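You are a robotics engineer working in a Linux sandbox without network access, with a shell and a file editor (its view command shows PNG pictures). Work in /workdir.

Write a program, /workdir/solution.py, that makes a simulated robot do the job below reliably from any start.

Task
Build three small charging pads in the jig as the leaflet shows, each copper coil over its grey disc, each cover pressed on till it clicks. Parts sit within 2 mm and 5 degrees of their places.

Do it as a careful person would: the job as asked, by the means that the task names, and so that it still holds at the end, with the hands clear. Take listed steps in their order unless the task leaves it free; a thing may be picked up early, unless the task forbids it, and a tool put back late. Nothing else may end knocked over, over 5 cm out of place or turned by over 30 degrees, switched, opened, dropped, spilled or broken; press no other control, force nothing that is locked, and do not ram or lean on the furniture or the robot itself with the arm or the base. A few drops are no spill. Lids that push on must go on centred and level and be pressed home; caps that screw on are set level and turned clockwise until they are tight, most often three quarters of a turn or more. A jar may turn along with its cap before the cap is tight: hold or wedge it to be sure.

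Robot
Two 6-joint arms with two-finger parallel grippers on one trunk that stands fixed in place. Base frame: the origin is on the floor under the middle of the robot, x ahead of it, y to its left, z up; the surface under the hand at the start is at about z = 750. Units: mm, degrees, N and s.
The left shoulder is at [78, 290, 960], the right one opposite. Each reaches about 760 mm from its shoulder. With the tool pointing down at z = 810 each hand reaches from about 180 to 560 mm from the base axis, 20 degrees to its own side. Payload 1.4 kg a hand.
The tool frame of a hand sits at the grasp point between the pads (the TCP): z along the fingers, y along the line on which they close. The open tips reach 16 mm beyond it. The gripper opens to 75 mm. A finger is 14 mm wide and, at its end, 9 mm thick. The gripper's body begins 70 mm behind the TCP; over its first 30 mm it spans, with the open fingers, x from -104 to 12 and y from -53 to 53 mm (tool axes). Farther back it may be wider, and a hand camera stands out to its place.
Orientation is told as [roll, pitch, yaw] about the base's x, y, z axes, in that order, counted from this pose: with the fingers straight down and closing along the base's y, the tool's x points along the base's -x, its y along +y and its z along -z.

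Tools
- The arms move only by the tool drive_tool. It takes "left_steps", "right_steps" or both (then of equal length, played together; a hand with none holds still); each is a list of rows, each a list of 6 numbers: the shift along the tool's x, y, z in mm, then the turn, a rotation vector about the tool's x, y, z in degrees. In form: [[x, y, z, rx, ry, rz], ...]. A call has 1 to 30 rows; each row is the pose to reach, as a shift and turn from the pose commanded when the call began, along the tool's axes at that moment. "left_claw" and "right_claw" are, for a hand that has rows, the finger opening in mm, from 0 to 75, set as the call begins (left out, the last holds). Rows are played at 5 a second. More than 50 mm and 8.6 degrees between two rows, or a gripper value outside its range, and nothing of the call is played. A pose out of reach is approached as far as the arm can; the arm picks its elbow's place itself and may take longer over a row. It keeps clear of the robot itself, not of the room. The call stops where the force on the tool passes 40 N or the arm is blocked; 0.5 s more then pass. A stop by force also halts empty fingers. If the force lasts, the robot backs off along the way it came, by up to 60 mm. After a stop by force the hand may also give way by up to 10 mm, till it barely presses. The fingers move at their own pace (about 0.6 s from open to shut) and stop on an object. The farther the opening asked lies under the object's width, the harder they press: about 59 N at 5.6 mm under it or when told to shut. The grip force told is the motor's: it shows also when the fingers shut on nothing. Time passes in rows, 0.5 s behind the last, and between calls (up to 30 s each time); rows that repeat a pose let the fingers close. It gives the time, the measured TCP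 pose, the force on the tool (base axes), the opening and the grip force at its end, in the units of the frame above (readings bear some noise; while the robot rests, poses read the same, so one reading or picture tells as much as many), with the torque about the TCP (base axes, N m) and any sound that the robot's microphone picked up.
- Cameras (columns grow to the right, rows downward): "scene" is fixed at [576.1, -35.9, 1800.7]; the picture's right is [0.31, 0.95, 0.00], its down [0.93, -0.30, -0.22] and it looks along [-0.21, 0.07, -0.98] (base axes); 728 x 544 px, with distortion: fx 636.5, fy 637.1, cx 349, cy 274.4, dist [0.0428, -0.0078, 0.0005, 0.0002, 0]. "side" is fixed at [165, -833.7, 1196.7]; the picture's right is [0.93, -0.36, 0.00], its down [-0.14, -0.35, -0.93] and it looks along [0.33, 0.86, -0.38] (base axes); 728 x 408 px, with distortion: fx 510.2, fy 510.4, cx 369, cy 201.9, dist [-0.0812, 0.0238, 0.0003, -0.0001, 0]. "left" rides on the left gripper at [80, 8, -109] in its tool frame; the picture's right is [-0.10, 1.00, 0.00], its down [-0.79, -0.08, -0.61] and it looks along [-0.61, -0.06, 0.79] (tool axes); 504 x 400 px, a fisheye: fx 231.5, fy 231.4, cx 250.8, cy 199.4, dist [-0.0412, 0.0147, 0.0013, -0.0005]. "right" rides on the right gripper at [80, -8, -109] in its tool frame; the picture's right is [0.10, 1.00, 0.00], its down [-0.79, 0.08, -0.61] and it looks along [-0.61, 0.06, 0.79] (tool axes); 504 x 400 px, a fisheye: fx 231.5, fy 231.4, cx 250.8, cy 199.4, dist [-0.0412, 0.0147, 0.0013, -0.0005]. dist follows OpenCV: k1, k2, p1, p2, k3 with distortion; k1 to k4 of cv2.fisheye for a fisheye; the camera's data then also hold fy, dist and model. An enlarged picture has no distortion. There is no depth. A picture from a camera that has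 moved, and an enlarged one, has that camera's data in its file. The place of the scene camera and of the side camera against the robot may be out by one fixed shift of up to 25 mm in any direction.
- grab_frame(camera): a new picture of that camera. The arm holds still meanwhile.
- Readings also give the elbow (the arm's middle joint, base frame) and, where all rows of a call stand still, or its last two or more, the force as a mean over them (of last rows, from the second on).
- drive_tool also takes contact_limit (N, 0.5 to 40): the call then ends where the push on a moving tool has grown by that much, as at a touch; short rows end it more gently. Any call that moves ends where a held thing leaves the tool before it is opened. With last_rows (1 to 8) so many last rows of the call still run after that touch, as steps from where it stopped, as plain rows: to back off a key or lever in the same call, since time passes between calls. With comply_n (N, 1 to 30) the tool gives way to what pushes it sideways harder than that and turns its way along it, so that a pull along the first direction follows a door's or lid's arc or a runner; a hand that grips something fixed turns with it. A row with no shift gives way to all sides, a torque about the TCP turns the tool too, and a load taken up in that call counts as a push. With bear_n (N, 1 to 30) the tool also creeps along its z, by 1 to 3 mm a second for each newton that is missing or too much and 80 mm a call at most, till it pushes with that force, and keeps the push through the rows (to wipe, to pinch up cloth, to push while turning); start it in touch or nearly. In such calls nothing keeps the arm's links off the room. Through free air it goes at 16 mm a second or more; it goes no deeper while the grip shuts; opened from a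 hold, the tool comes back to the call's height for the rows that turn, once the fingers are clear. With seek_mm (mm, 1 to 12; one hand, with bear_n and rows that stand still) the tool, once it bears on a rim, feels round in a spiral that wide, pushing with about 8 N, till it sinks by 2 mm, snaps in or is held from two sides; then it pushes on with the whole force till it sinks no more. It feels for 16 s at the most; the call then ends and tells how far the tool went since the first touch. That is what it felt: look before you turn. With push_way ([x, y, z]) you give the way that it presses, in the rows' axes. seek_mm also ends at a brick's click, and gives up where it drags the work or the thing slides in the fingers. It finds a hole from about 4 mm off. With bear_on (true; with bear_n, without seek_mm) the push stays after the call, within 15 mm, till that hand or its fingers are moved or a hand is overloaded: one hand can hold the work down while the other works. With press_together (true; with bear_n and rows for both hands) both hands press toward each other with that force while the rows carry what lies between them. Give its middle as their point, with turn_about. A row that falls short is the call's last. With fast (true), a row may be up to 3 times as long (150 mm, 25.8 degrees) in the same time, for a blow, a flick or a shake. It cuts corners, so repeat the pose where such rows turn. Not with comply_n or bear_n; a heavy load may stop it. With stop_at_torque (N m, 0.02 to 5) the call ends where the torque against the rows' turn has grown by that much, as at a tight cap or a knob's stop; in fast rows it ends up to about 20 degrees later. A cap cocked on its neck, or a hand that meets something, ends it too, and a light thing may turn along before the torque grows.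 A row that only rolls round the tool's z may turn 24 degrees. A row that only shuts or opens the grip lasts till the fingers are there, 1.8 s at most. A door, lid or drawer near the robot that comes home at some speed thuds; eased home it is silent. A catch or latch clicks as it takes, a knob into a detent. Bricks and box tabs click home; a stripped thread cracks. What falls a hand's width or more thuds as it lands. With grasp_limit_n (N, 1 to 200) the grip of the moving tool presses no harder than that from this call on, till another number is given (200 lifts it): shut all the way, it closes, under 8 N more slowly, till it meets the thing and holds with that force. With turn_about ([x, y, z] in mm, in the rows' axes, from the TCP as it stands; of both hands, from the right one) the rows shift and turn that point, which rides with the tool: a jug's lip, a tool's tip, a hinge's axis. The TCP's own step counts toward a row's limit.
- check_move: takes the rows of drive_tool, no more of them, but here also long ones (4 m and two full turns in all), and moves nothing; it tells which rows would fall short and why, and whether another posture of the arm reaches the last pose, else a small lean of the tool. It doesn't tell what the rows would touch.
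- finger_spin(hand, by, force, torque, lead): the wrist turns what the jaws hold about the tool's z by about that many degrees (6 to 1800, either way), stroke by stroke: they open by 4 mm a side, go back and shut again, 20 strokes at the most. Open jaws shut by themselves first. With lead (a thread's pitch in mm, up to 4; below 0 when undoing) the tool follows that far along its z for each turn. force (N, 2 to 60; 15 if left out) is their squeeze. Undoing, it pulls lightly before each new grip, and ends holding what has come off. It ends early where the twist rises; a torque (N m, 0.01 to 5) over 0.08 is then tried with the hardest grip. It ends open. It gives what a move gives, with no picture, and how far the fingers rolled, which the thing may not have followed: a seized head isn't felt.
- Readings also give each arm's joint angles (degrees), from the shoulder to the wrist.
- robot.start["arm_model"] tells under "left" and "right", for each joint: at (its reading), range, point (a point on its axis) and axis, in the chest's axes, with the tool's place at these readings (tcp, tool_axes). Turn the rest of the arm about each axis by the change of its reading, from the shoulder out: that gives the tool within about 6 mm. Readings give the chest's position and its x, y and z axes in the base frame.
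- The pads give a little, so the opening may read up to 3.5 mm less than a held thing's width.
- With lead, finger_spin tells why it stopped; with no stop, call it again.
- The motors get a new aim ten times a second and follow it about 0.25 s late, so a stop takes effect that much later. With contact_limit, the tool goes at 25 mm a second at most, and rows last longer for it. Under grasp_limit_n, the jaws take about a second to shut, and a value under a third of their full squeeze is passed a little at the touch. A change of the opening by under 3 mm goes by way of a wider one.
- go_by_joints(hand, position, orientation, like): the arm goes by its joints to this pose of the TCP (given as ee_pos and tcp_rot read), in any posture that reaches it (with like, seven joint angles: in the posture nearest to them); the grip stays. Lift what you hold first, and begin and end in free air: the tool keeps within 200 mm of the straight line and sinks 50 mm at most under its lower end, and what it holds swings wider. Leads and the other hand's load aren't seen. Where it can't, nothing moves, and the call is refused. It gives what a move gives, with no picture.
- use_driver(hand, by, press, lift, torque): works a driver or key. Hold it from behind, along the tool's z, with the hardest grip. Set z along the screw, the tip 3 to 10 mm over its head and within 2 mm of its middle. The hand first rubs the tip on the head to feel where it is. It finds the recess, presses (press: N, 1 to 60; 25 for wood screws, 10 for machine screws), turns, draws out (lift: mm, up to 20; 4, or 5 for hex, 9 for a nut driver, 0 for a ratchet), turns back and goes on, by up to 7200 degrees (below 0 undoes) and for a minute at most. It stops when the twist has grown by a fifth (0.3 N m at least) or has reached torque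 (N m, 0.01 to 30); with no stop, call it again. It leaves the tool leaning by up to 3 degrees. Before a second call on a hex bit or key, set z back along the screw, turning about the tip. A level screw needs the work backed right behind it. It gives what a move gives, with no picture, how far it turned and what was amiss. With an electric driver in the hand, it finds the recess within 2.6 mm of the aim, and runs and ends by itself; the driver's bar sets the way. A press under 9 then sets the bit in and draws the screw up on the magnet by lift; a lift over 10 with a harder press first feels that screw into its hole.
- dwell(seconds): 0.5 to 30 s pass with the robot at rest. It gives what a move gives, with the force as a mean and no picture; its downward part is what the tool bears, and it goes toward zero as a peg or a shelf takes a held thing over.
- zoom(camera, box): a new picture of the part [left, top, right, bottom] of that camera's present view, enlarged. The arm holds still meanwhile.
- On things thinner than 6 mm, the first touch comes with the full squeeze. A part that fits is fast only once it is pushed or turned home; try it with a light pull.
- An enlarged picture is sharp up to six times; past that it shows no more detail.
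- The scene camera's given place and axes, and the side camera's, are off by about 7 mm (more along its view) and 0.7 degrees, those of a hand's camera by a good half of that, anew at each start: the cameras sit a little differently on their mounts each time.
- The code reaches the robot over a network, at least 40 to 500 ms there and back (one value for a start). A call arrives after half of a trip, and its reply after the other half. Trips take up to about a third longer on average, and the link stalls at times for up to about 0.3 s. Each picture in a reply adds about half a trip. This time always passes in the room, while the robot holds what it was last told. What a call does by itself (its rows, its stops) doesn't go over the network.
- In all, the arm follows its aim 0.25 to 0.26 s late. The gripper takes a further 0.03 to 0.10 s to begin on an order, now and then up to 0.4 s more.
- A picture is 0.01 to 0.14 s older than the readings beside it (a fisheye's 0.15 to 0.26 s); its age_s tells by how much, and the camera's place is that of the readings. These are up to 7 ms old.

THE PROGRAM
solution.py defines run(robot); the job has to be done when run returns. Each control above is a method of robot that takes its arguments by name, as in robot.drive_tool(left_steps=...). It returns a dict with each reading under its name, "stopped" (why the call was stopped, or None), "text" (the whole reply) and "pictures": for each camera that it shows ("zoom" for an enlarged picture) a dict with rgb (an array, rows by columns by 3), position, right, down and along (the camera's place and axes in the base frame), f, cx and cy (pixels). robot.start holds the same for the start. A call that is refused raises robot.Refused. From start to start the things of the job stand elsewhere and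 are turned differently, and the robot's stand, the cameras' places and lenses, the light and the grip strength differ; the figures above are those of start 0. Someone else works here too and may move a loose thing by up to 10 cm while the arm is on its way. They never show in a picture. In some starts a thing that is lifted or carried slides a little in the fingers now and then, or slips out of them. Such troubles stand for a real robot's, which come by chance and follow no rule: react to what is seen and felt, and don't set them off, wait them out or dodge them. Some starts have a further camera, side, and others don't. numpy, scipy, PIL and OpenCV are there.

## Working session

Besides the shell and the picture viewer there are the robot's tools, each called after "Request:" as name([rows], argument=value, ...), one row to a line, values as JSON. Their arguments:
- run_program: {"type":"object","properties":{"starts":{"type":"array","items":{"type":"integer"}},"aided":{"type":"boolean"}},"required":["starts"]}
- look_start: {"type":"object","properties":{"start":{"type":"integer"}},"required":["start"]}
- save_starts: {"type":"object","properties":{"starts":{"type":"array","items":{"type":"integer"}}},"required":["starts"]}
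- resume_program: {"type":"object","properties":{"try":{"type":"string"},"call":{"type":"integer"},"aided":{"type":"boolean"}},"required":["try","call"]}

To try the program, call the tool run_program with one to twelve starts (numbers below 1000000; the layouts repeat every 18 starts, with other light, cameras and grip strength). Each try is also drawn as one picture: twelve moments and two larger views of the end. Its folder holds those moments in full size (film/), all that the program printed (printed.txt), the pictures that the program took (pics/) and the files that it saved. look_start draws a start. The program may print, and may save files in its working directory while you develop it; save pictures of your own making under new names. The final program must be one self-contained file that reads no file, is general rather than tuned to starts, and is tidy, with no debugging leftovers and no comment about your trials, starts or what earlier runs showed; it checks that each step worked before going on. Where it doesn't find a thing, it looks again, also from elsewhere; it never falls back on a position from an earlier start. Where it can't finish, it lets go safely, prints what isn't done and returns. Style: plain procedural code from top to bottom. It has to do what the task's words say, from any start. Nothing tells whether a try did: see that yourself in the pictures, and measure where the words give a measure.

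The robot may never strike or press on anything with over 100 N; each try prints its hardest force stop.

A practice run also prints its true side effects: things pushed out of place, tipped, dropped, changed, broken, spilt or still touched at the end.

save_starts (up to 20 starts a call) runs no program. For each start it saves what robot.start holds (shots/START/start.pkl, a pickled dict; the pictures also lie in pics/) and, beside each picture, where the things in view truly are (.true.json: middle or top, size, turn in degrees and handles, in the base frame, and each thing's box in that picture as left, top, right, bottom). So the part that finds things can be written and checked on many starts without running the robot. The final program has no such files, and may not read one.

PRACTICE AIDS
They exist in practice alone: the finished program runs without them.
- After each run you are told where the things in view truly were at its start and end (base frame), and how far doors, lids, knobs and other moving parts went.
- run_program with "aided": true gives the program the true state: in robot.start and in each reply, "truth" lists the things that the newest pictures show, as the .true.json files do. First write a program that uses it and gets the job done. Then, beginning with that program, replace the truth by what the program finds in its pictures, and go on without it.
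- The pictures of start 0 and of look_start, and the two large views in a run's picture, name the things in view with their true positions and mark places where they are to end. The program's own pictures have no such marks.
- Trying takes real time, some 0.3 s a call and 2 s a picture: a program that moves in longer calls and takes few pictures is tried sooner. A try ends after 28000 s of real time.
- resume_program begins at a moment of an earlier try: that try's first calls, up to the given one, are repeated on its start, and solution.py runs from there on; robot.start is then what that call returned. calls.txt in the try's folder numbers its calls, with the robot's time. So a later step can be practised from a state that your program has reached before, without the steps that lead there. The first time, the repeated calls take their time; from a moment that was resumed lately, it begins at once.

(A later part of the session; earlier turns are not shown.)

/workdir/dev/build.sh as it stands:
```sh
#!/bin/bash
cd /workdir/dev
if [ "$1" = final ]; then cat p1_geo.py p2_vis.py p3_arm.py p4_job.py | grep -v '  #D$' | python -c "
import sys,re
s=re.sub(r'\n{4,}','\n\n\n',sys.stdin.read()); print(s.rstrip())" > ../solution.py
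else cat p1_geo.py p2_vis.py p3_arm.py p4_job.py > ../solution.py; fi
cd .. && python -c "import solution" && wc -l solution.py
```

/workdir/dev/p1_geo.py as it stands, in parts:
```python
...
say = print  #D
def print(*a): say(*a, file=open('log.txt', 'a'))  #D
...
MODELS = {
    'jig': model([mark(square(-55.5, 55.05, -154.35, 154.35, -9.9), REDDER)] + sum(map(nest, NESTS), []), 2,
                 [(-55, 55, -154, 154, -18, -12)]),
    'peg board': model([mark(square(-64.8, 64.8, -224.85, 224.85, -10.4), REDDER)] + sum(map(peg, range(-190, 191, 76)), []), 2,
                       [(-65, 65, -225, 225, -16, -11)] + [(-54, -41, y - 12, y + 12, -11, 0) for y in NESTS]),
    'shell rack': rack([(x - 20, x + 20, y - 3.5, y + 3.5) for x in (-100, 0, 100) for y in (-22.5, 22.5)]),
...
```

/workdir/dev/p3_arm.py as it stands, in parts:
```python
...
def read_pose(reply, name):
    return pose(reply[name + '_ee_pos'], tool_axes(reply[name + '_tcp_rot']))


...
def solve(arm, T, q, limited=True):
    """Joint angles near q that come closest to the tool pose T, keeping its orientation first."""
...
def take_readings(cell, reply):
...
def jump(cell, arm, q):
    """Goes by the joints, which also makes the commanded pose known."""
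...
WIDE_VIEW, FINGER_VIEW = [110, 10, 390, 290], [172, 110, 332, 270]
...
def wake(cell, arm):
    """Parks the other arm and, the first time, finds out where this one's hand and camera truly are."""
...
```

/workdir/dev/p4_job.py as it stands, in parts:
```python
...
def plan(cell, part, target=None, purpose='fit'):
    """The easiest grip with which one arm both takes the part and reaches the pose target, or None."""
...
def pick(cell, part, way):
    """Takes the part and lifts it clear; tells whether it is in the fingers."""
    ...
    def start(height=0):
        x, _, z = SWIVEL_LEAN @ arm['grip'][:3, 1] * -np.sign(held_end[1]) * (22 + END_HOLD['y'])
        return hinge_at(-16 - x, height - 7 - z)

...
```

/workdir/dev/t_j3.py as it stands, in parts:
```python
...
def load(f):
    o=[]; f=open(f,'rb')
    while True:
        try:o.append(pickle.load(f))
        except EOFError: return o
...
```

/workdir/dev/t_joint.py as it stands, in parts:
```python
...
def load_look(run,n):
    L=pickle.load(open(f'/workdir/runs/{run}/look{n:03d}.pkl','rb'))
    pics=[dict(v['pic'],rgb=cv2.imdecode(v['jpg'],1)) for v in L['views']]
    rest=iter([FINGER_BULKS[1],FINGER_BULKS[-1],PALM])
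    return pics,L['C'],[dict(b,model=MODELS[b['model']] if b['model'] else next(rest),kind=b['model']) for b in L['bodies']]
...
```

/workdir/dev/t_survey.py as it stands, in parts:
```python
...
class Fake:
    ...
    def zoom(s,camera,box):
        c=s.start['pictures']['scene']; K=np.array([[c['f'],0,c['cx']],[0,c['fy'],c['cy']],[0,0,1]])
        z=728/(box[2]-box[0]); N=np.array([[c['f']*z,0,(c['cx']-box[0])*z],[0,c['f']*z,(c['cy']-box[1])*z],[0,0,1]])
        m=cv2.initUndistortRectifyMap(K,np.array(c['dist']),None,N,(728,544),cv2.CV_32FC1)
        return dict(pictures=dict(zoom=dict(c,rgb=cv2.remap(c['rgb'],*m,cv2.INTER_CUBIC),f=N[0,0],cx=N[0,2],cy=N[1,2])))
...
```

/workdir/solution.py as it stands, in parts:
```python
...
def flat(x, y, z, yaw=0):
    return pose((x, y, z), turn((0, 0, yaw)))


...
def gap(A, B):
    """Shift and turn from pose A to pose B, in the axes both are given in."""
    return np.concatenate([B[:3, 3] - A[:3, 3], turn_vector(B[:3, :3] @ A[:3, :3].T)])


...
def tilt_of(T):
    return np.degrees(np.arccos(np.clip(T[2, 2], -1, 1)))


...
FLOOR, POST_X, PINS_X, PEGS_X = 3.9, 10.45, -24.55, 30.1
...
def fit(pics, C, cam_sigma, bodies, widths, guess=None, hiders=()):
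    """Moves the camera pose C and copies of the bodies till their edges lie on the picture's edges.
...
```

```bash
cd /workdir; python - <<'E'
import pickle,glob,re
for d in sorted(glob.glob('runs/02[68]_*')+glob.glob('runs/033_*')):
    try: f=open(d+'/moves.pkl','rb')
    except Exception: continue
    L=[]
    while True:
        try: L.append(pickle.load(f))
        except EOFError: break
    s=[m for m in L if 'heard: snap' in m['text']]
    print(d, len(s), open(d+'/log.txt').read().count('SOUND heard: snap'), [round(float(m['w'][2]),1) for m in s])
E
grep -n "down 7\|down 2\|SOUND\|pressed\|^== cover" runs/028_start51/log.txt | tail -20 | cut -c1-170; ls runs/033_start66 | grep cp_
```

```text
runs/026_start37 3 3 [13.8, -0.6, 5.2]
runs/026_start39 3 3 [0.3, 4.1, 13.6]
runs/026_start40 3 3 [6.4, 3.0, 4.0]
runs/026_start43 3 3 [13.5, 2.5, 4.9]
runs/026_start49 3 3 [1.6, 4.8, 5.3]
runs/026_start50 3 3 [14.3, 13.4, 13.8]
runs/028_start36 3 3 [3.6, 13.8, 4.6]
runs/028_start38 3 3 [13.9, 3.6, 3.1]
runs/028_start41 3 3 [0.5, 14.2, 14.9]
runs/028_start42 3 3 [14.5, 6.1, 4.8]
runs/028_start44 2 2 [3.2, 13.7]
runs/028_start45 3 3 [3.9, 5.4, 4.3]
runs/028_start46 3 3 [2.3, 3.5, 5.7]
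runs/028_start47 3 3 [8.1, 3.8, 4.2]
runs/028_start48 3 3 [14.1, 6.0, 4.8]
runs/028_start51 2 2 [3.4, 3.7]
runs/028_start52 3 3 [3.1, 4.7, 2.7]
runs/028_start53 3 3 [13.7, 6.4, 4.7]
runs/033_start66 2 2 [5.6, 5.2]
runs/033_start67 3 3 [13.4, 4.4, 4.6]
runs/033_start68 3 3 [3.3, 4.6, 3.1]
runs/033_start69 3 3 [6.7, 5.5, 1.0]
runs/033_start70 3 3 [5.1, -0.6, 5.6]
runs/033_start71 3 3 [6.1, 4.3, 14.3]
runs/033_start72 3 3 [0.3, 14.3, 6.1]
runs/033_start73 3 3 [14.1, -0.5, 13.3]
runs/033_start74 3 3 [13.8, 2.8, 5.2]
runs/033_start75 3 3 [14.3, 5.0, 4.6]
runs/033_start76 3 3 [6.2, 5.2, 4.5]
runs/033_start77 3 3 [4.3, 3.7, 7.8]
327:  down 2 [-0.66 -0.08  3.27 -0.39  0.72 -0.48] lowest 2.94 [-3.7 -1.   5.2]
369:  down 2 [-0.09  0.28  2.2   0.31  0.72 -0.21] lowest 2.90 [-0.7  0.8  2.8]
415:  down 2 [ 0.36 -0.39  2.41 -0.89  0.3  -0.65] lowest 1.89 [-4.1 -0.8  2.8]
467:  down 2 [-0.17 -0.41  3.29 -0.9   0.7  -1.06] lowest 3.35 [-2.3 -1.4  3.5]
519:  down 2 [-0.08 -0.11  1.68 -0.98  0.22 -0.64] lowest 1.81 [-4.8 -4.5  2.1]
570:  down 2 [-0.2  -0.26  2.95 -0.38  0.07  0.17] lowest 2.24 [-1.6  1.9  3.4]
628:  down 2 [ 0.34  0.42  4.44  0.05 -1.3   0.46] lowest 4.24 [-2.8 -2.1  4.1]
679:  down 2 [ 0.27 -0.13  2.35 -0.66 -1.27 -0.12] lowest 2.37 [-3.  -1.7  4.4]
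687:== cover [ 545.06 -397.34  766.  ] to [ 384.07 -174.11] right (0, 0, 0, 1.5) 5 1089.0
725:  down 2 [-0.   -0.39  0.67 -0.58 -0.02 -0.37] lowest 0.00 [-3.4 -2.3  3.7]
738:SOUND heard: snap
740:  pressed 12 [ 0.8 -1.1 14.6]
749:== cover [ 444.94 -391.5   766.  ] to [383.24 -73.2 ] right (0, 0, 0, 1.5) 4 1188.5
786:  down 2 [-0.01 -0.33  0.99 -0.54 -0.34 -0.29] lowest 0.00 [-4.5 -2.2  4.1]
794:  down 7 [ 0.11 -0.18  0.77 -0.54 -0.35 -0.25] lowest 0.00 [-0.9 -1.6  5.1]
812:  pressed 12 [-0.6 -0.2 14.1]
825:  pressed 28 [ 2.5 -1.2 25.9]
833:== cover [ 345.01 -387.1   766.  ] to [381.44  26.33] right (0, 0, 0, 1.5) 3 1315.8
873:  down 2 [-0.1   0.09  1.06 -0.24 -0.41  0.48] lowest 0.00 [-5.8 -6.3  3.1]
874:SOUND heard: snap
cp_1008.pkl
cp_1068.pkl
cp_1136.pkl
cp_130.pkl
cp_192.pkl
cp_252.pkl
cp_322.pkl
cp_378.pkl
cp_437.pkl
cp_497.pkl
cp_570.pkl
cp_635.pkl
cp_712.pkl
cp_808.pkl
cp_879.pkl
```

```bash
cd /workdir/dev; cat > mkres.py <<'E'
"""mkres.py CP.pkl harness.py : builds solution.py with the checkpoint embedded"""
import sys,pickle,base64,zlib,subprocess
cell=pickle.load(open(sys.argv[1],'rb'))
for b in cell['bodies']: b['model']=None
blob=base64.b64encode(zlib.compress(pickle.dumps(cell))).decode()
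src=''.join(open('/workdir/dev/'+f).read() for f in ('p1_geo.py','p2_vis.py','p3_arm.py','p4_job.py'))
src+='''

def restore(robot):
    import base64, zlib
    cell = pickle.loads(zlib.decompress(base64.b64decode(%r)))
    for b in cell['bodies']: b['model'] = MODELS[b['kind']]
    cell['robot'] = robot
    for arm in cell['arms']:
        arm['holds'] = None
        arm['q'] = solve(arm, read_pose(robot.start, arm['name']), np.array(robot.start[arm['name'] + '_joint angles'])[arm['joints']], False)
    take_readings(cell, robot.start)
    for arm in cell['arms']: jump(cell, arm, arm['q'])
    return cell
''' % blob + open(sys.argv[2]).read()
open('/workdir/solution.py','w').write(src); print(len(blob))
E
cat > x6.py <<'E'

def run(robot):
    cell = restore(robot)
    cover = cell['pads'][0]['cover']
    way = plan(cell, cover)
    wake(cell, way['arm'])
    say(pick(cell, cover, way))
    reply = robot.zoom(camera=way['arm']['name'], box=WIDE_VIEW)
    say([(t['name'], t['centre']) for t in (lambda t: t['things'] if isinstance(t, dict) else t)(reply['truth'])])
E
python mkres.py ../runs/033_start66/cp_1136.pkl x6.py; cd ..; python -c "import solution"
```

```text
121204
```

Request:
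resume_program(try="033_start66", call=646, aided=true)

```text
start 66: the program ran to its end; ended at 1172 s after 8 calls; force stops 0; side effects: none; picture: runs/034_start66/film.png
truly, at the start (base frame, mm): bottom shell middle [338.0, 373.0, 771.0], turned 3.0 degrees; ferrite disc middle [535.0, 243.0, 767.0], turned -90.0 degrees; copper coil middle [533.0, 15.0, 767.0], turned -90.0 degrees; circuit board middle [457.0, 154.0, 768.0], turned -90.0 degrees; bottom shell middle [438.0, 378.0, 771.0], turned 3.0 degrees; ferrite disc middle [534.0, 167.0, 767.0], turned -90.0 degrees; copper coil middle [533.0, -61.0, 767.0], turned -90.0 degrees; circuit board middle [457.0, 54.0, 768.0], turned -90.0 degrees; bottom shell middle [538.0, 383.0, 771.0], turned 3.0 degrees; ferrite disc middle [534.0, 91.0, 767.0], turned -90.0 degrees; copper coil middle [532.0, -137.0, 767.0], turned -90.0 degrees; circuit board middle [456.0, -46.0, 768.0], turned -90.0 degrees; top cover middle [334.0, -278.0, 771.0], turned 8.0 degrees; top cover middle [433.0, -264.0, 771.0], turned 8.0 degrees; top cover middle [532.0, -250.0, 771.0], turned 8.0 degrees; cover board middle [433.0, -264.0, 758.0], turned -82.0 degrees
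truly, at the end (base frame, mm): bottom shell middle [356.0, -92.0, 785.0], turned 90.0 degrees; ferrite disc middle [498.0, 169.0, 767.0], turned -89.0 degrees; copper coil middle [521.0, -43.0, 777.0], turned -120.0 degrees; circuit board middle [412.0, 105.0, 762.0], turned -83.0 degrees; bottom shell middle [350.0, 141.0, 773.0], turned -90.0 degrees; ferrite disc middle [505.0, 95.0, 772.0], turned -92.0 degrees; copper coil middle [520.0, -116.0, 779.0], turned -159.0 degrees; circuit board middle [405.0, 16.0, 766.0], turned -101.0 degrees; bottom shell middle [344.0, 114.0, 778.0], turned -24.0 degrees; ferrite disc middle [490.0, -15.0, 765.0], turned 19.0 degrees; copper coil middle [425.0, -178.0, 771.0], turned -44.0 degrees; circuit board middle [388.0, -122.0, 758.0], turned -115.0 degrees; top cover middle [386.0, -241.0, 770.0], turned 11.0 degrees; top cover middle [435.0, -292.0, 771.0], turned 8.0 degrees; top cover middle [557.0, -333.0, 763.0], turned 26.0 degrees; peg board middle [484.0, -14.0, 769.0], turned -90.0 degrees
False
[('bottom shell', [356.0, -92.0, 785.0]), ('ferrite disc', [498.0, 169.0, 767.0]), ('copper coil', [521.0, -43.0, 777.0]), ('circuit board', [412.0, 105.0, 762.0]), ('bottom shell', [350.0, 141.0, 773.0]), ('ferrite disc', [505.0, 95.0, 772.0]), ('copper coil', [520.0, -116.0, 779.0]), ('circuit board', [405.0, 16.0, 766.0]), ('bottom shell', [344.0, 114.0, 778.0]), ('ferrite disc', [490.0, -15.0, 765.0]), ('copper coil', [425.0, -178.0, 771.0]), ('circuit board', [388.0, -122.0, 758.0]), ('top cover', [386.0, -241.0, 770.0]), ('top cover', [435.0, -292.0, 771.0]), ('top cover', [557.0, -333.0, 763.0]), ('peg board', [484.0, -14.0, 769.0])]
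```

```bash
cd /workdir; for s in 69 70 74 75; do echo "#### $s"; grep -n "^== disc\|closed\|NOTE\|placed\|CHECKP" runs/033_start$s/log.txt | awk '/== disc/{p=1} /== coil/{p=0} p' | head -24 | cut -c1-130; done
```

```text
#### 69
208:== disc [541.55 -45.02 766.  ] to [ 375.43 -172.75] right (25, 0, 0, 0, -2.4) 30 356.7
226:  closed 43.4
255:  placed [-2.04  0.56  4.08  3.39 -4.74  1.17] tilt 5.8
256:== disc [ 373.42 -172.49  776.08] to [ 375.47 -173.05] right (0, 0, 0, 0, -2.4) 6 438.1
271:  closed 48.9
275:  placed [ 0.16  0.03  3.45  8.69 -6.06  1.28] tilt 10.6
276:== disc [ 375.64 -172.63  775.45] to [ 375.48 -172.66] right (0, 0, 0, 0, -2.4) 9 476.8
291:  closed 24.7
296:  placed [ 0.1   1.    3.32  8.26 -7.53 15.56] tilt 11.1
297:== disc [ 375.89 -171.94  775.32] to [ 375.8  -172.94] right (0, 0, 0, 0, -2.4) 10 518.7
312:  closed 43.5
315:  NOTE grip changed [ 1.37 -0.18  1.21  0.61  6.81 -0.22] 0.41 1.00
338:  placed [ 1.35 -0.02 -1.02  1.99 -4.19  0.65] tilt 4.6
339:CHECKPOINT 592.8
340:== disc [542.28  30.62 766.  ] to [376.38 -72.19] left (20, 0, 0, 0, -2.4) 30 592.8
361:  closed 43.3
391:  placed [ 0.77  0.04 -1.04  0.09 -0.76  0.65] tilt 0.8
392:CHECKPOINT 678.3
393:== disc [543.49 107.16 766.  ] to [377.66  27.74] left (15, 0, 0, 0, -2.4) 21 678.3
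406:  closed 44.0
431:  placed [ 1.53 -0.03 -1.55  0.05 -3.11 -0.05] tilt 3.1
432:CHECKPOINT 738.8
451:  closed 39.3
473:  NOTE grip changed [ 0.18 -0.03 -0.43  0.65  8.8  -0.44] 0.48 0.52
#### 70
235:== disc [600.64 106.85 766.  ] to [ 420.06 -174.07] left (30, 0, 0, 0, -2.4) 38 359.3
245:  closed 43.4
275:  NOTE swaying 0.55 0.42 elbow 55
331:  placed [  0.82  -0.26   1.76  -0.73  -5.95 -29.11] tilt 5.9
332:== disc [ 421.3  -174.35  773.76] to [ 420.48 -174.09] right (0, 0, 0, 0, -2.4) 7 485.1
346:  closed 55.0
351:  placed [ 1.38 -0.02 -1.81  0.28 -0.92 -0.  ] tilt 1.0
352:CHECKPOINT 524.7
353:== disc [599.75  31.06 766.  ] to [421.55  26.75] left (30, 0, 0, 0, -2.4) 38 524.7
368:  closed 43.6
393:  placed [-1.84 -0.44  3.39 -4.88 -4.04  0.05] tilt 6.3
394:== disc [419.77  25.57 775.39] to [421.6   26.01] left (0, 0, 0, 0, -2.4) 8 588.2
409:  closed 54.8
414:  placed [ 0.76  0.18 -1.34 -0.31 -0.17  0.56] tilt 0.4
415:CHECKPOINT 616.9
416:== disc [598.79 -44.82 766.  ] to [420.75 -73.69] right (30, 0, 0, 0, -2.4) 41 616.9
428:  closed 43.4
457:  placed [-0.21  0.36  0.21  0.03  0.12  0.67] tilt 0.1
458:CHECKPOINT 685.3
469:  closed 38.2
498:  placed [ 0.59 -0.01 -0.29 -0.49 -0.58  0.18] tilt 0.8
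499:CHECKPOINT 741.8
528:  closed 38.9
576:  placed [ 0.01 -0.3   0.29 -0.66 -0.06  0.04] tilt 0.7
#### 74
175:== disc [581.58 122.56 766.  ] to [ 419.26 -104.43] left (25, 0, 0, 0, -2.4) 32 280.8
188:  closed 43.4
224:  placed [  0.24  -0.12   1.62  -2.7   -4.89 -28.97] tilt 5.5
225:== disc [ 419.25 -104.42  773.62] to [ 419.  -104.3] right (0, 0, 0, 0, -2.4) 7 345.0
245:  closed 55.2
250:  placed [ 0.89  0.27 -1.44 -0.29 -0.83  0.18] tilt 0.9
251:CHECKPOINT 391.4
252:== disc [581.91 198.71 766.  ] to [419.61  96.46] left (20, 0, 0, 0, -2.4) 26 391.4
282:  closed 43.6
316:  placed [ 1.12 -0.42 -0.62 -0.19 -0.48 -0.25] tilt 0.5
317:CHECKPOINT 479.1
318:== disc [581.18  46.29 766.  ] to [419.35  -4.56] left (30, 0, 0, 0, -2.4) 37 479.1
331:  closed 44.0
334:  NOTE grip changed [-2.22 -0.11  1.36  0.2  -0.57 -0.26] 0.55 1.00
357:  placed [-0.34  0.1   0.08 -0.01 -0.04  0.17] tilt 0.0
358:CHECKPOINT 535.8
380:  closed 38.7
409:  placed [ 0.05 -0.26 -0.35 -0.13 -0.54 -0.41] tilt 0.6
410:CHECKPOINT 614.2
437:  closed 38.4
462:  placed [-0.13 -0.5   0.25 -0.73 -0.29 -0.33] tilt 0.8
463:CHECKPOINT 682.6
477:  closed 38.5
521:  placed [ 0.04 -0.13 -0.01 -0.15 -0.77  0.03] tilt 0.8
#### 75
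167:== disc [579.51 121.18 766.  ] to [406.84  21.3 ] left (25, 0, 0, 0, -2.4) 30 264.9
202:  placed [  0.84  -0.28  -0.4   -0.16  -0.15 -19.23] tilt 0.2
203:== disc [579.26 121.12 766.  ] to [406.84  21.3 ] left (25, 0, 0, 0, -2.4) 40 308.2
216:  closed 44.0
255:  placed [ 1.81  0.22 -0.53 -0.56 -2.13  0.05] tilt 2.2
256:CHECKPOINT 371.0
257:== disc [579.   197.31 766.  ] to [407.01 121.42] left (20, 0, 0, 0, -2.4) 25 371.0
273:  closed 43.5
309:  placed [ 0.81  0.01 -0.41 -0.1  -0.3  -0.3 ] tilt 0.3
310:CHECKPOINT 432.9
311:== disc [580.14  44.92 766.  ] to [406.81 -78.88] left (30, 0, 0, 0, -2.4) 36 432.9
327:  closed 44.1
359:  placed [-1.87 -0.59  4.12 -5.05 -5.73 -0.25] tilt 7.6
360:== disc [404.92 -79.18 776.12] to [406.8  -78.59] right (0, 0, 0, 0, -2.4) 8 491.5
383:  closed 54.8
388:  placed [ 0.53  0.46 -0.81 -0.1  -0.85  0.28] tilt 0.9
389:CHECKPOINT 539.9
401:  closed 38.5
510:  placed [ 0.06  0.18  0.22 -0.24 -0.95 29.91] tilt 1.0
511:CHECKPOINT 683.4
522:  closed 38.5
605:  placed [-0.27 -0.13  0.29 -0.55 -0.82  0.13] tilt 1.0
606:CHECKPOINT 794.4
623:  closed 38.2
```

```bash
cd /workdir; grep -n "true circuit\|^==\|NOTE\|closed\|feel" runs/033_start77/log.txt | sed -n 8,60p | cut -c1-150
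```

```text
154:  closed 55.1
192:== disc [541.76 -18.03 766.  ] to [ 367.56 -171.24] right (20, 0, 0, 0, -2.4) 30 328.9
213:  closed 43.6
219:NOTE slipped disc 25.8 387.3 [ 367.09 -172.16  832.96]
228:NOTE lost disc [ 369.82 -172.17  766.  ]
235:NOTE found [ 434.09 -119.3   757.4 ] yaw 1 tilt 3
236:== disc [ 434.09 -119.3   757.4 ] to [ 367.22 -171.03] right (0, 0, 0, 0, -2.4) 6 417.2
252:  feel False
254:  closed 0.0
261:NOTE lost disc [ 434.61 -119.17  766.  ]
266:      true circuit board [466, -160, 767] yaw -48.0 tilt 23
269:NOTE found [ 436.76 -115.72  753.73] yaw 0 tilt 8
270:== disc [ 436.76 -115.72  753.73] to [ 367.2  -170.96] right (0, 0, 0, 0, -2.4) 8 508.5
278:      true circuit board [466, -159, 768] yaw -50.0 tilt 8
281:  feel True
283:  closed 43.8
310:== disc [542.68  58.02 766.  ] to [367.93 -70.37] left (20, 0, 0, 0, -2.4) 28 569.2
325:  closed 43.4
353:== disc [542.59 134.08 766.  ] to [368.13  29.47] left (15, 0, 0, 0, -2.4) 21 638.5
366:  closed 44.1
397:== coil [540.92 -93.98 766.  ] to [ 367.58 -171.34] right (15, 0, 0, 0, -1.9) 20 701.8
415:  closed 39.1
454:== coil [ 540.96 -170.32  766.  ] to [368.09 -70.32] right (10, 0, 0, 0, -1.9) 15 793.2
470:  closed 38.5
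496:  NOTE grip changed [-0.12  0.04 -0.09 -0.12  4.06 -0.28] 0.54 0.53
506:== coil [ 541.47 -246.13  766.  ] to [368.19  29.67] right (5, 0, 0, 0, -1.9) 10 869.5
523:  closed 39.1
565:== board [465.2  43.8 766. ] to [333.03  29.51] left (5, 0, 0, 0, -2.2) 13 949.4
580:  closed 43.2
582:      true circuit board [463, 58, 791] yaw -90.0 tilt 1
586:      true circuit board [330, 40, 816] yaw -89.0 tilt 0
589:      true circuit board [331, 44, 788] yaw -90.0 tilt 0
593:      true circuit board [333, 39, 783] yaw -90.0 tilt 1
597:      true circuit board [332, 40, 782] yaw -90.0 tilt 1
601:      true circuit board [331, 41, 777] yaw -90.0 tilt 1
606:      true circuit board [331, 41, 774] yaw -90.0 tilt 0
611:== board [465.12 -56.82 766.  ] to [333.17 -70.72] right (0, 0, 0, 0, -2.2) 8 1025.3
629:  closed 42.9
631:      true circuit board [462, -46, 791] yaw -90.0 tilt 1
635:      true circuit board [333, -59, 821] yaw -90.0 tilt 1
638:      true circuit board [331, -60, 788] yaw -90.0 tilt 0
642:      true circuit board [333, -58, 784] yaw -90.0 tilt 1
646:      true circuit board [331, -60, 776] yaw -90.0 tilt 0
651:      true circuit board [331, -60, 774] yaw -90.0 tilt 0
656:== board [ 465.4  -156.57  766.  ] to [ 332.53 -171.07] right (0, 0, 0, 0, -2.2) 4 1106.3
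664:NOTE lost board [ 465.4  -156.57  766.  ]
670:NOTE found [ 467.57 -170.03  764.74] yaw 37 tilt 23
672:== board [ 467.57 -170.03  764.74] to [ 331.85 -171.13] right (10, 0, 4, 0, -2.2) 32 1155.2
682:  feel True
684:  closed 42.8
686:      true circuit board [466, -159, 790] yaw -47.0 tilt 25
690:      true circuit board [332, -159, 819] yaw -90.0 tilt 1
694:      true circuit board [330, -160, 789] yaw -90.0 tilt 1
```

```bash
cd /workdir; for a in "69 208,256" "70 353,394" "75 311,360" "74 175,225"; do set -- $a; echo "### $1"; sed -n $2p runs/033_start$1/log.txt | grep -v "   move\|jump miss" | awk '/closed/{p=1} p' | cut -c1-110; done
```

```text
### 69
  closed 43.4
      true ferrite disc [529, -32, 786] yaw -95.0 tilt 1
  look 63 r 0.55 0.55 off [-0.56  0.6  -0.04 -0.06  0.01  0.05] pe:0.62/238 di:0.55/54 di:0.58/112 co:0.50/177
  grip vs plan [-2.81  0.06  1.5   0.7   0.67  0.21] width 43.4 tips 2.49
      true ferrite disc [363, -159, 820] yaw -122.0 tilt 0
  look 64 r 0.53 0.51 off [-1.56  0.62  0.33  0.1  -0.04  0.12] pe:0.67/171 co:0.46/70 co:0.45/71 co:0.41/97 b
      true ferrite disc [363, -161, 788] yaw -122.0 tilt 1
  look 65 r 0.52 0.48 off [ 0.22 -0.29  0.2   0.01  0.08  0.02] pe:0.65/136 co:0.21/19 co:0.44/81 co:0.38/88 b
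  servo [-6.89 -3.12 -5.   -0.04  0.84  0.01]
      true ferrite disc [368, -159, 783] yaw -122.0 tilt 0
  look 66 r 0.52 0.50 off [ 0.38 -0.9   0.05  0.01 -0.02 -0.06] pe:0.66/139 co:0.23/17 co:0.44/74 co:0.39/92 b
  servo [-0.81  0.05 -0.7   0.37  0.46 -0.41]
      true ferrite disc [368, -159, 782] yaw -122.0 tilt 0
  look 67 r 0.52 0.49 off [-0.28  0.47 -0.09 -0.06  0.01  0.02] pe:0.66/141 co:0.21/16 co:0.45/78 co:0.38/87 b
  servo [ 0.33 -0.07  1.08  0.28  0.42 -0.42]
      true ferrite disc [366, -160, 776] yaw -122.0 tilt 1
  look 68 r 0.52 0.49 off [-0.08  0.85  0.36  0.03 -0.1   0.2 ] pe:0.68/154 co:0.44/82 co:0.40/84 bo:0.43/89 b
  down 2 [-0.84 -0.24  3.42 -0.44  1.25  0.76] lowest 3.13 [-3.4 -2.   4.2]
      true ferrite disc [366, -160, 773] yaw -122.0 tilt 0
  look 69 r 0.53 0.50 off [ 0.01 -0.74 -0.22  0.    0.07 -0.18] pe:0.72/179 co:0.30/22 co:0.43/104 co:0.39/107
  inspect [0.35 0.33 0.32 0.32 0.29 0.28] [-0.99  0.62  0.66  3.89 -5.95 -0.04] 
  placed [-2.04  0.56  4.08  3.39 -4.74  1.17] tilt 5.8
== disc [ 373.42 -172.49  776.08] to [ 375.47 -173.05] right (0, 0, 0, 0, -2.4) 6 438.1
### 70
  closed 43.6
      true ferrite disc [593, 47, 787] yaw -90.0 tilt 1
  look 99 l 0.53 0.55 off [ 0.5   0.79 -0.21 -0.09  0.11  0.02] pe:0.61/297 di:0.49/143 co:0.39/49 co:0.45/65 
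  grip vs plan [ 0.6  -0.   -0.17 -0.16  1.14 -0.3 ] width 43.6 tips 2.27
      true ferrite disc [415, 39, 819] yaw -64.0 tilt 0
  look 100 l 0.59 0.56 off [-0.4  -1.04  0.12 -0.   -0.05 -0.25] pe:0.71/192 di:0.43/15 di:0.48/30 bo:0.58/30 
      true ferrite disc [414, 41, 787] yaw -64.0 tilt 0
  look 101 l 0.58 0.53 off [ 0.04 -0.01 -0.11  0.04 -0.07  0.03] pe:0.71/133 di:0.48/25 bo:0.67/274 bo:0.56/15
  servo [-4.09  4.14 -4.75  0.29  0.23 -0.08]
      true ferrite disc [417, 38, 782] yaw -64.0 tilt 0
  look 102 l 0.56 0.51 off [ 0.45  0.33 -0.07  0.04 -0.05  0.22] pe:0.52/39 di:0.46/31 co:0.29/18 bo:0.67/277 
  servo [ 0.52 -0.36  0.34 -0.23 -0.08 -0.01]
      true ferrite disc [416, 40, 776] yaw -64.0 tilt 1
  look 103 l 0.56 0.52 off [ 0.24 -0.18  0.91 -0.14 -0.06 -0.09] pe:0.51/34 di:0.45/29 bo:0.67/275 bo:0.50/135
  down 2 [-0.54 -0.06  2.78  0.3   0.66 -0.09] lowest 2.22 [-3.2  2.6  2.2]
      true ferrite disc [416, 40, 773] yaw -64.0 tilt 0
  look 104 l 0.59 0.55 off [-0.02  0.27 -0.77  0.1   0.15  0.04] pe:0.74/184 di:0.42/47 co:0.37/26 bo:0.68/277
  inspect [0.36 0.36 0.34 0.33 0.31 0.31] [-1.12 -0.65  0.62 -5.18 -4.7  -0.1 ] 
  placed [-1.84 -0.44  3.39 -4.88 -4.04  0.05] tilt 6.3
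== disc [419.77  25.57 775.39] to [421.6   26.01] left (0, 0, 0, 0, -2.4) 8 588.2
### 75
  closed 44.1
      true copper coil [592, -87, 767] yaw -89.0 tilt 0
      true ferrite disc [588, 65, 788] yaw -89.0 tilt 1
      true copper coil [593, -163, 767] yaw -89.0 tilt 0
  look 92 l 0.60 0.63 off [ 0.23  0.07 -0.28  0.08  0.07  0.05] pe:0.61/291 co:0.48/48 co:0.50/64 co:0.49/191 
  grip vs plan [ 0.33  0.04 -0.87 -0.23  1.33  0.95] width 44.1 tips 3.27
      true ferrite disc [415, -58, 815] yaw -63.0 tilt 1
  look 93 l 0.61 0.61 off [-0.19  0.25 -0.15 -0.02  0.02 -0.03] pe:0.73/155 di:0.57/75 co:0.49/68 co:0.45/105 
      true ferrite disc [416, -59, 789] yaw -62.0 tilt 0
  look 94 l 0.62 0.61 off [ 0.52  0.3  -0.31 -0.06  0.05 -0.05] pe:0.74/115 di:0.59/82 co:0.31/29 co:0.44/106 
  servo [-2.06  3.94 -5.98 -0.11 -0.03 -0.11]
      true ferrite disc [415, -60, 782] yaw -63.0 tilt 0
  look 95 l 0.61 0.59 off [-0.32 -0.17  0.09  0.07  0.05 -0.02] pe:0.45/26 di:0.58/87 co:0.45/104 co:0.31/29 b
  servo [-1.43  1.01  0.3  -0.13  0.47  0.28]
      true ferrite disc [417, -61, 783] yaw -62.0 tilt 1
      true ferrite disc [417, -62, 783] yaw -62.0 tilt 1
  look 96 l 0.60 0.59 off [ 0.24  0.5  -0.3   0.    0.01  0.07] pe:0.45/26 di:0.58/89 co:0.29/17 co:0.41/104 c
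  servo [ 0.17 -0.45 -0.39 -0.56  0.07  0.15]
      true ferrite disc [416, -60, 776] yaw -62.0 tilt 0
  look 97 l 0.60 0.58 off [ 0.46 -0.24  1.03 -0.05 -0.13 -0.03] pe:0.47/24 di:0.59/91 co:0.44/103 co:0.31/32 b
  down 2 [-0.77 -0.05  3.48 -0.07  0.71 -0.26] lowest 3.21 [-4.3  6.9  1.6]
      true ferrite disc [416, -60, 773] yaw -62.0 tilt 0
  look 98 l 0.63 0.61 off [-0.72 -0.08 -0.8   0.06  0.06 -0.02] pe:0.78/175 di:0.58/78 co:0.36/23 co:0.44/106 
  inspect [0.4  0.37 0.37 0.36 0.36 0.36] [-0.95 -0.57  0.64 -4.99 -6.44 -0.13] 
  placed [-1.87 -0.59  4.12 -5.05 -5.73 -0.25] tilt 7.6
== disc [404.92 -79.18 776.12] to [406.8  -78.59] right (0, 0, 0, 0, -2.4) 8 491.5
### 74
  closed 43.4
      true ferrite disc [579, 117, 791] yaw -97.0 tilt 0
      true circuit board [502, 3, 768] yaw -90.0 tilt 0
      true peg board [549, 3, 761] yaw -90.0 tilt 0
  look 53 l 0.58 0.59 off [ 0.06  0.37 -0.28 -0.06  0.16 -0.05] pe:0.65/299 di:0.55/128 di:0.55/122 co:0.47/68
  grip vs plan [-1.65 -0.05  1.58 -0.12  0.54 -0.04] width 43.4 tips 1.74
      true ferrite disc [413, -110, 815] yaw -109.0 tilt 1
  look 54 l 0.61 0.60 off [-2.22  0.1  -1.08  0.09  0.07 -0.05] pe:0.69/156 di:0.63/43 co:0.52/97 co:0.49/120 
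      true ferrite disc [416, -109, 790] yaw -108.0 tilt 0
  look 55 l 0.59 0.60 off [ 0.51  0.06 -0.23  0.03 -0.    0.05] pe:0.68/135 di:0.64/30 co:0.45/107 co:0.41/92 
  servo [-3.79  1.6  -6.76  0.02  0.08 -0.34]
      true ferrite disc [418, -112, 784] yaw -108.0 tilt 0
  look 56 l 0.59 0.60 off [-0.25 -0.08  0.08 -0.1  -0.06 -0.11] pe:0.68/137 di:0.64/22 co:0.48/104 co:0.41/88 
  servo [ 0.84 -0.11 -1.39 -0.16 -0.44 -0.55]
      true ferrite disc [415, -108, 780] yaw -108.0 tilt 0
  look 57 l 0.59 0.61 off [-0.    0.22  0.09  0.1  -0.07  0.01] pe:0.72/150 di:0.65/24 co:0.46/107 co:0.39/65 
  servo [-2.26  0.91  2.48  0.07  0.38 -0.46]
      true ferrite disc [417, -110, 781] yaw -108.0 tilt 0
  look 58 l 0.59 0.61 off [-0.16 -0.34 -0.17 -0.    0.08 -0.01] pe:0.72/153 di:0.64/22 co:0.47/107 co:0.40/76 
  servo [-0.43  0.29  1.37  0.11 -0.24 -0.62]
      true bottom shell [400, -109, 773] yaw -90.0 tilt 0
      true ferrite disc [416, -109, 775] yaw -108.0 tilt 0
  look 59 l 0.59 0.60 off [ 0.51  0.21  0.87 -0.12 -0.07  0.08] pe:0.73/147 di:0.63/21 co:0.49/107 co:0.33/51 
  down 2 [-0.31  0.47  2.36  0.34  0.11  0.7 ] lowest 2.05 [-4.1  5.1  1.9]
      true ferrite disc [416, -109, 773] yaw -108.0 tilt 0
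  look 60 l 0.62 0.61 off [-0.42  0.05 -0.5   0.06  0.08 -0.01] pe:0.73/185 di:0.66/32 co:0.49/106 co:0.48/95 
  inspect [0.45 0.42 0.42 0.42 0.4  0.39] [ 0.52 -0.86 -0.75 -4.14 -4.12  0.29] 
  placed [  0.24  -0.12   1.62  -2.7   -4.89 -28.97] tilt 5.5
== disc [ 419.25 -104.42  773.62] to [ 419.  -104.3] right (0, 0, 0, 0, -2.4) 7 345.0
```

```bash
cd /workdir/dev; cat t_col.py | head -40; sed -n 1,40p show.py
```

```text
import sys,glob,re,os
from t_joint import *
import solution
solution.print=lambda *a: None
os.chdir('/tmp')
for d in sys.argv[1:]:
    run=d.split('/')[-1]; out={}
    first=pickle.load(open(f'/workdir/runs/{run}/top.pkl','rb'))
    if not os.path.exists('/tmp/sv_'+run): 
        b,Cs=survey(first); pickle.dump(({x['kind']:x['colours'] for x in b if 'colours' in x},Cs),open('/tmp/sv_'+run,'wb'))
    col,Cs=pickle.load(open('/tmp/sv_'+run,'rb'))
    for f in sorted(glob.glob(f'/workdir/runs/{run}/look*.pkl')):
        L=pickle.load(open(f,'rb'))
        if L['text']=='inspect' and L['bodies'] and L['bodies'][0]['match']>0.33:
            n=int(re.findall(r'(\d+)\.pkl',f)[0]); pics,C,B=load_look(run,n); b=B[0]; kind=b['kind'].split()[-1]
            around=flat(*b['T'][:2,3],755); P=np.vstack([ring(r,0) for r in (35,50,65)])
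            cast=np.median(colours(pics[0],C,around,P)-colours(first,Cs,around,P),axis=0)
            e=np.median(inner_colours(pics[0],C,kind,b['T'])-cast-col[kind],axis=0)
            out.setdefault(kind,[]).append('%d%s:%.2f(%.1f %.2f %.2f)'%(n,'B'*(kind!=b['kind']),b['match'],e[1],e[0]-e[1],e[2]-e[1]))
    say(run,' '.join(out.get('board',[])))
import sys,pickle,glob,cv2,numpy as np
from PIL import Image
# show.py run cols scale n... ; suffix r = raw (no overlay), c = centre crop
run=sorted(glob.glob(f"/workdir/runs/{sys.argv[1]}*"),key=len)[0]; cols=int(sys.argv[2]); s=float(sys.argv[3]); ims=[]
for a in sys.argv[4:]:
    L=pickle.load(open(f"{run}/look{int(a.rstrip('rcz')):03d}.pkl",'rb')); L.update(L['views'][-1 if 'z' in a else 0]); z=s*(2 if 'c' in a else 1)
    im=cv2.resize(cv2.imdecode(L['jpg'],1),None,fx=z,fy=z,interpolation=cv2.INTER_CUBIC if z>1 else cv2.INTER_AREA)
    if 'r' not in a:
        for U,held in L['marks']:
            for u in (U+0.5)*z-0.5: cv2.circle(im,(int(round(u[0]*16)),int(round(u[1]*16))),10,(255,255,0) if held else (255,0,0),-1,cv2.LINE_AA,4)
    if 'c' in a: h=im.shape[0]; im=im[int(h*.30):int(h*.30)+h//2,h//4:h//4+h//2].copy()
    cv2.putText(im,a+' '+L['text'],(4,16),0,0.5,(255,255,0),1,cv2.LINE_AA); ims.append(im)
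w=max(i.shape[1] for i in ims);h=max(i.shape[0] for i in ims)
W=np.zeros((h*((len(ims)+cols-1)//cols),w*cols,3),np.uint8)
for k,i in enumerate(ims): W[h*(k//cols):h*(k//cols)+i.shape[0],w*(k%cols):w*(k%cols)+i.shape[1]]=i
Image.fromarray(W).save('/workdir/a.png')
```

```bash
cd /workdir/dev; cat t_joint.py | head -40; ./build.sh; python show.py 033_start70 2 1.3 105r 105rz 105 105z
```

```text
import sys,glob
sys.path.insert(0,'/workdir')
from solution import *
def load_look(run,n):
    L=pickle.load(open(f'/workdir/runs/{run}/look{n:03d}.pkl','rb'))
    pics=[dict(v['pic'],rgb=cv2.imdecode(v['jpg'],1)) for v in L['views']]
    rest=iter([FINGER_BULKS[1],FINGER_BULKS[-1],PALM])
    return pics,L['C'],[dict(b,model=MODELS[b['model']] if b['model'] else next(rest),kind=b['model']) for b in L['bodies']]
if __name__=='__main__':
  rng=np.random.default_rng(0); R=[]
  for run in sys.argv[1:]:
    L={int(l.split()[1]):l for l in open(f'/workdir/runs/{run}/log.txt') if l.startswith('  look')}
    for n,l in L.items():
        if n>190 or float(l.split()[3])>0.47 and n%8: continue
        pics,C,bodies=load_look(run,n)
        if len(pics)<2: continue
        def scene(K): return [dict(b,T=K@inv(C)@b['T']) if b.get('held') else b for b in bodies]
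        sp=np.repeat([5,1.2],3)
        K,B=max([fit(pics[:1],K,sp,scene(K),(8,5,3,1.5,1)) for K in likely_cameras(pics[0],C,bodies,2)+[C]],key=lambda f:overall_match(f[1]))
        o=[overall_match(B)]
        for w in ((5,3,2,1.5,1),(3,2,1.5,1),(1.5,1.5,1,1)):
            K2,B2=fit(pics,K,sp,scene(K),w,B); o.append(overall_match(B2))
        R.append(o)
        if np.ptp(o[1:])>0.03: say(run,n,l.split()[3],np.array(o))
  R=np.array(R); say(len(R),R.mean(0))
1830 solution.py
```

View /workdir/a.png

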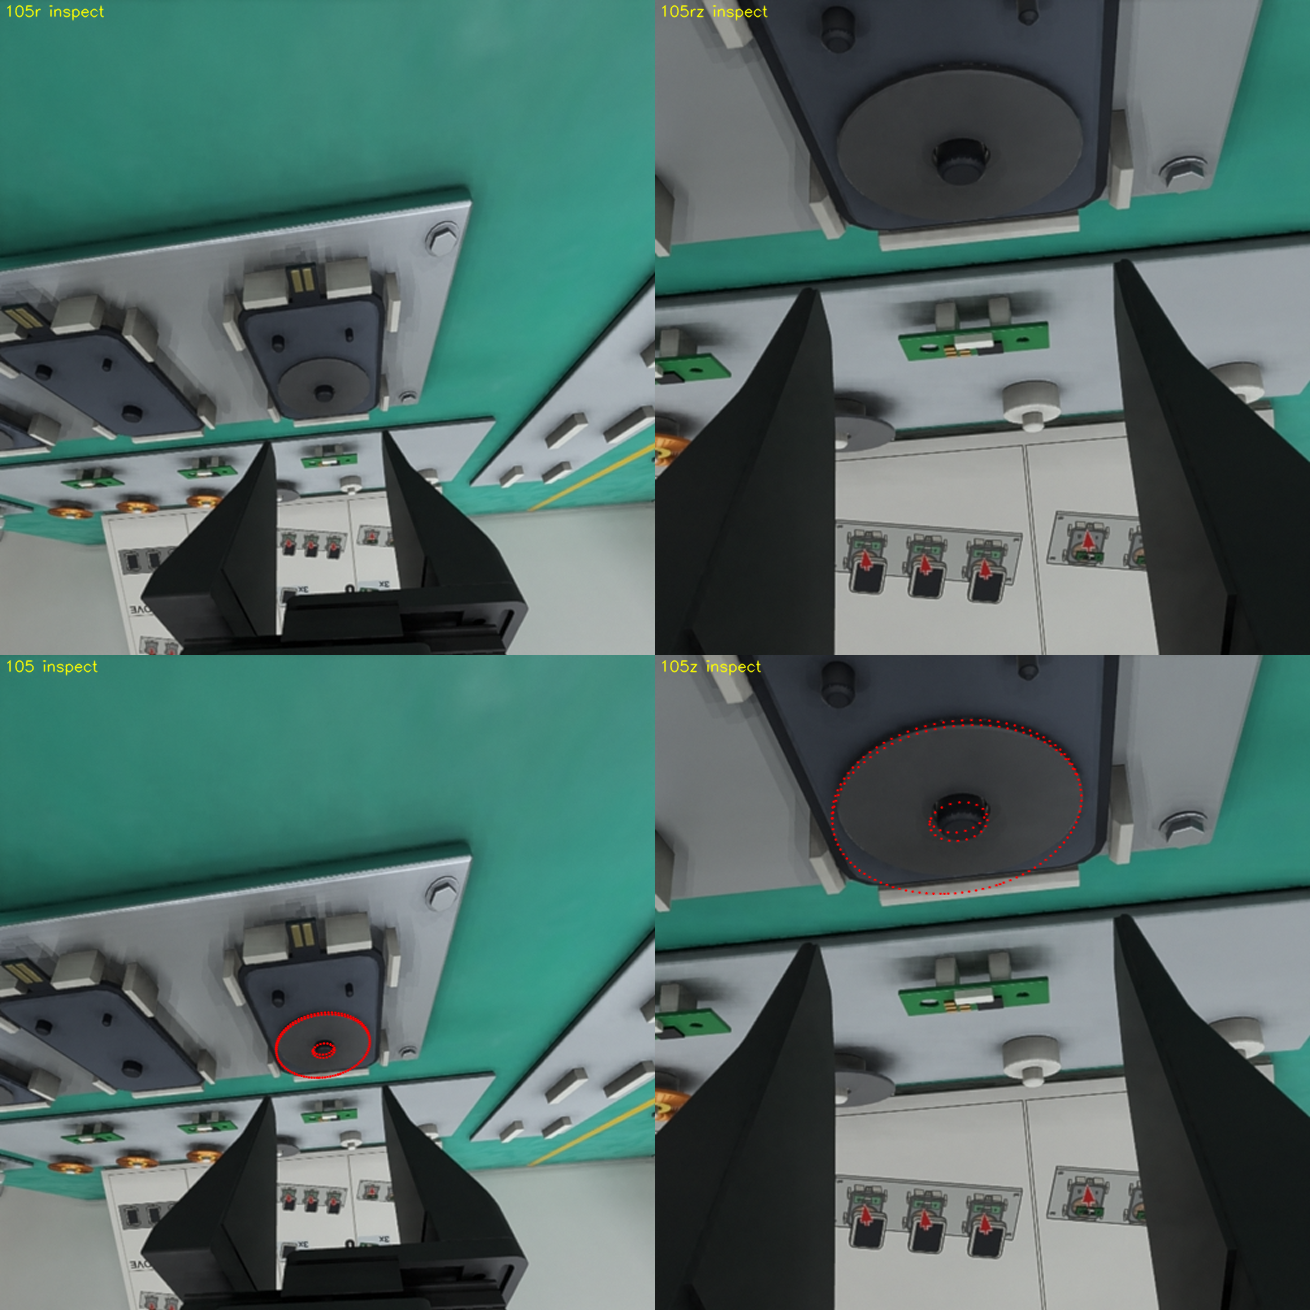

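```bash
cd /workdir/dev; cat > t_insp.py <<'E'
import sys,glob,re,os
from t_joint import *
import solution
solution.print=lambda *a: None
NAME=dict(disc='ferrite disc',coil='copper coil',board='circuit board')
out=[]
for d in sys.argv[2:]:
    run=d.rstrip('/').split('/')[-1]; last={}; kind=None; n=None
    for l in open(f'/workdir/runs/{run}/log.txt'):
        m=re.match(r'\s+true (.*) \[(.*)\] yaw (\S+) tilt (\S+)',l)
        if m: last[m[1]]=(eval(m[2]),float(m[4])); continue
        if l.startswith('=='): kind=l.split()[1]; closed=False
        if l.startswith('  down'): closed=True
        if l.startswith('  look'): n=int(l.split()[1])
        if l.startswith('  inspect') and kind in NAME and closed and NAME[kind] in last:
            closed=False
            try: pics,C,B=load_look(run,n); _,_,F=load_look(run,n+1)
            except Exception as e: continue
            if not F: continue
            shells=[b for b in B if b['kind']=='shell']
            x,z=dict(disc=(POST_X,FLOOR),coil=(POST_X,FLOOR+2),board=(PINS_X,FLOOR))[kind]
            seat=min((s['T']@flat(x,0,z) for s in shells),key=lambda T:np.linalg.norm((T-F[0]['T'])[:2,3]),default=None)
            if seat is None or np.linalg.norm((seat-F[0]['T'])[:2,3])>20: continue
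            hid=[b for b in B if b.get('held')]
            res=[]
            for sg in ((2,2,2,4,4,2),(0.6,0.6,0.3,0.4,0.4,1)):
                b=fit(pics,C,np.zeros(6),[dict(model=MODELS[kind],T=seat,sigma=np.array(sg,float))],(6,4,2.5,1.5,1,1) if sg[0]>1 else (2.5,1.5,1,1),hiders=hid)[1][0]
                res+=[b['match']*b['seen']/(b['seen']+10),gap(seat,b['T'])[2],tilt_of(b['T'])]
            f=F[0]
            out.append((run,n+1,kind,last[NAME[kind]][0][2],last[NAME[kind]][1],f['match']*f['seen']/(f['seen']+10),gap(seat,f['T'])[2],tilt_of(f['T']),*res))
pickle.dump(out,open(sys.argv[1],'wb'))
E
export OMP_NUM_THREADS=1; (python t_insp.py /tmp/i1.pkl ../runs/033_* ../runs/026_* & python t_insp.py /tmp/i2.pkl ../runs/028_* ../runs/029_*; wait); python - <<'E'
import pickle,numpy as np
R=pickle.load(open('/tmp/i1.pkl','rb'))+pickle.load(open('/tmp/i2.pkl','rb'))
home=dict(disc=773,coil=775,board=774)
print(len(R))
for r in R:
    ok=r[3]==home[r[2]] and r[4]<=1
    alarm=r[6]+0.3*r[7]>2.6 or r[7]>5.5
    if not ok or alarm or r[11]<r[5]-0.1: print(r[0][2:3],r[0][9:],r[1],r[2],'true',r[3],r[4],'OK ' if ok else 'BAD','| best %.2f z%.1f t%.1f | free %.2f z%.1f t%.1f | tight %.2f z%.1f t%.1f'%r[5:])
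for k in home:
    d=np.array([r[11]-r[5] for r in R if r[2]==k and r[3]==home[k] and r[4]<=1]); print(k,len(d),np.percentile(d,(0,5,25,50,75,100)).round(2))
E
```

```text
0Traceback (most recent call last):
  File "<stdin>", line 10, in <module>
    return _quantile_unchecked(
        a, q, axis, out, overwrite_input, method, keepdims, weights)
    return _ureduce(a,
                    func=_quantile_ureduce_func,
    ...<5 lines>...
                    overwrite_input=overwrite_input,
                    method=method)
    r = func(a, **kwargs)
    result = _quantile(arr,
                       quantiles=q,
    ...<2 lines>...
                       out=out,
                       weights=wgt)
    slices_having_nans = np.isnan(arr[-1, ...])
                                  ~~~^^^^^^^^^
IndexError: index -1 is out of bounds for axis 0 with size 0
```

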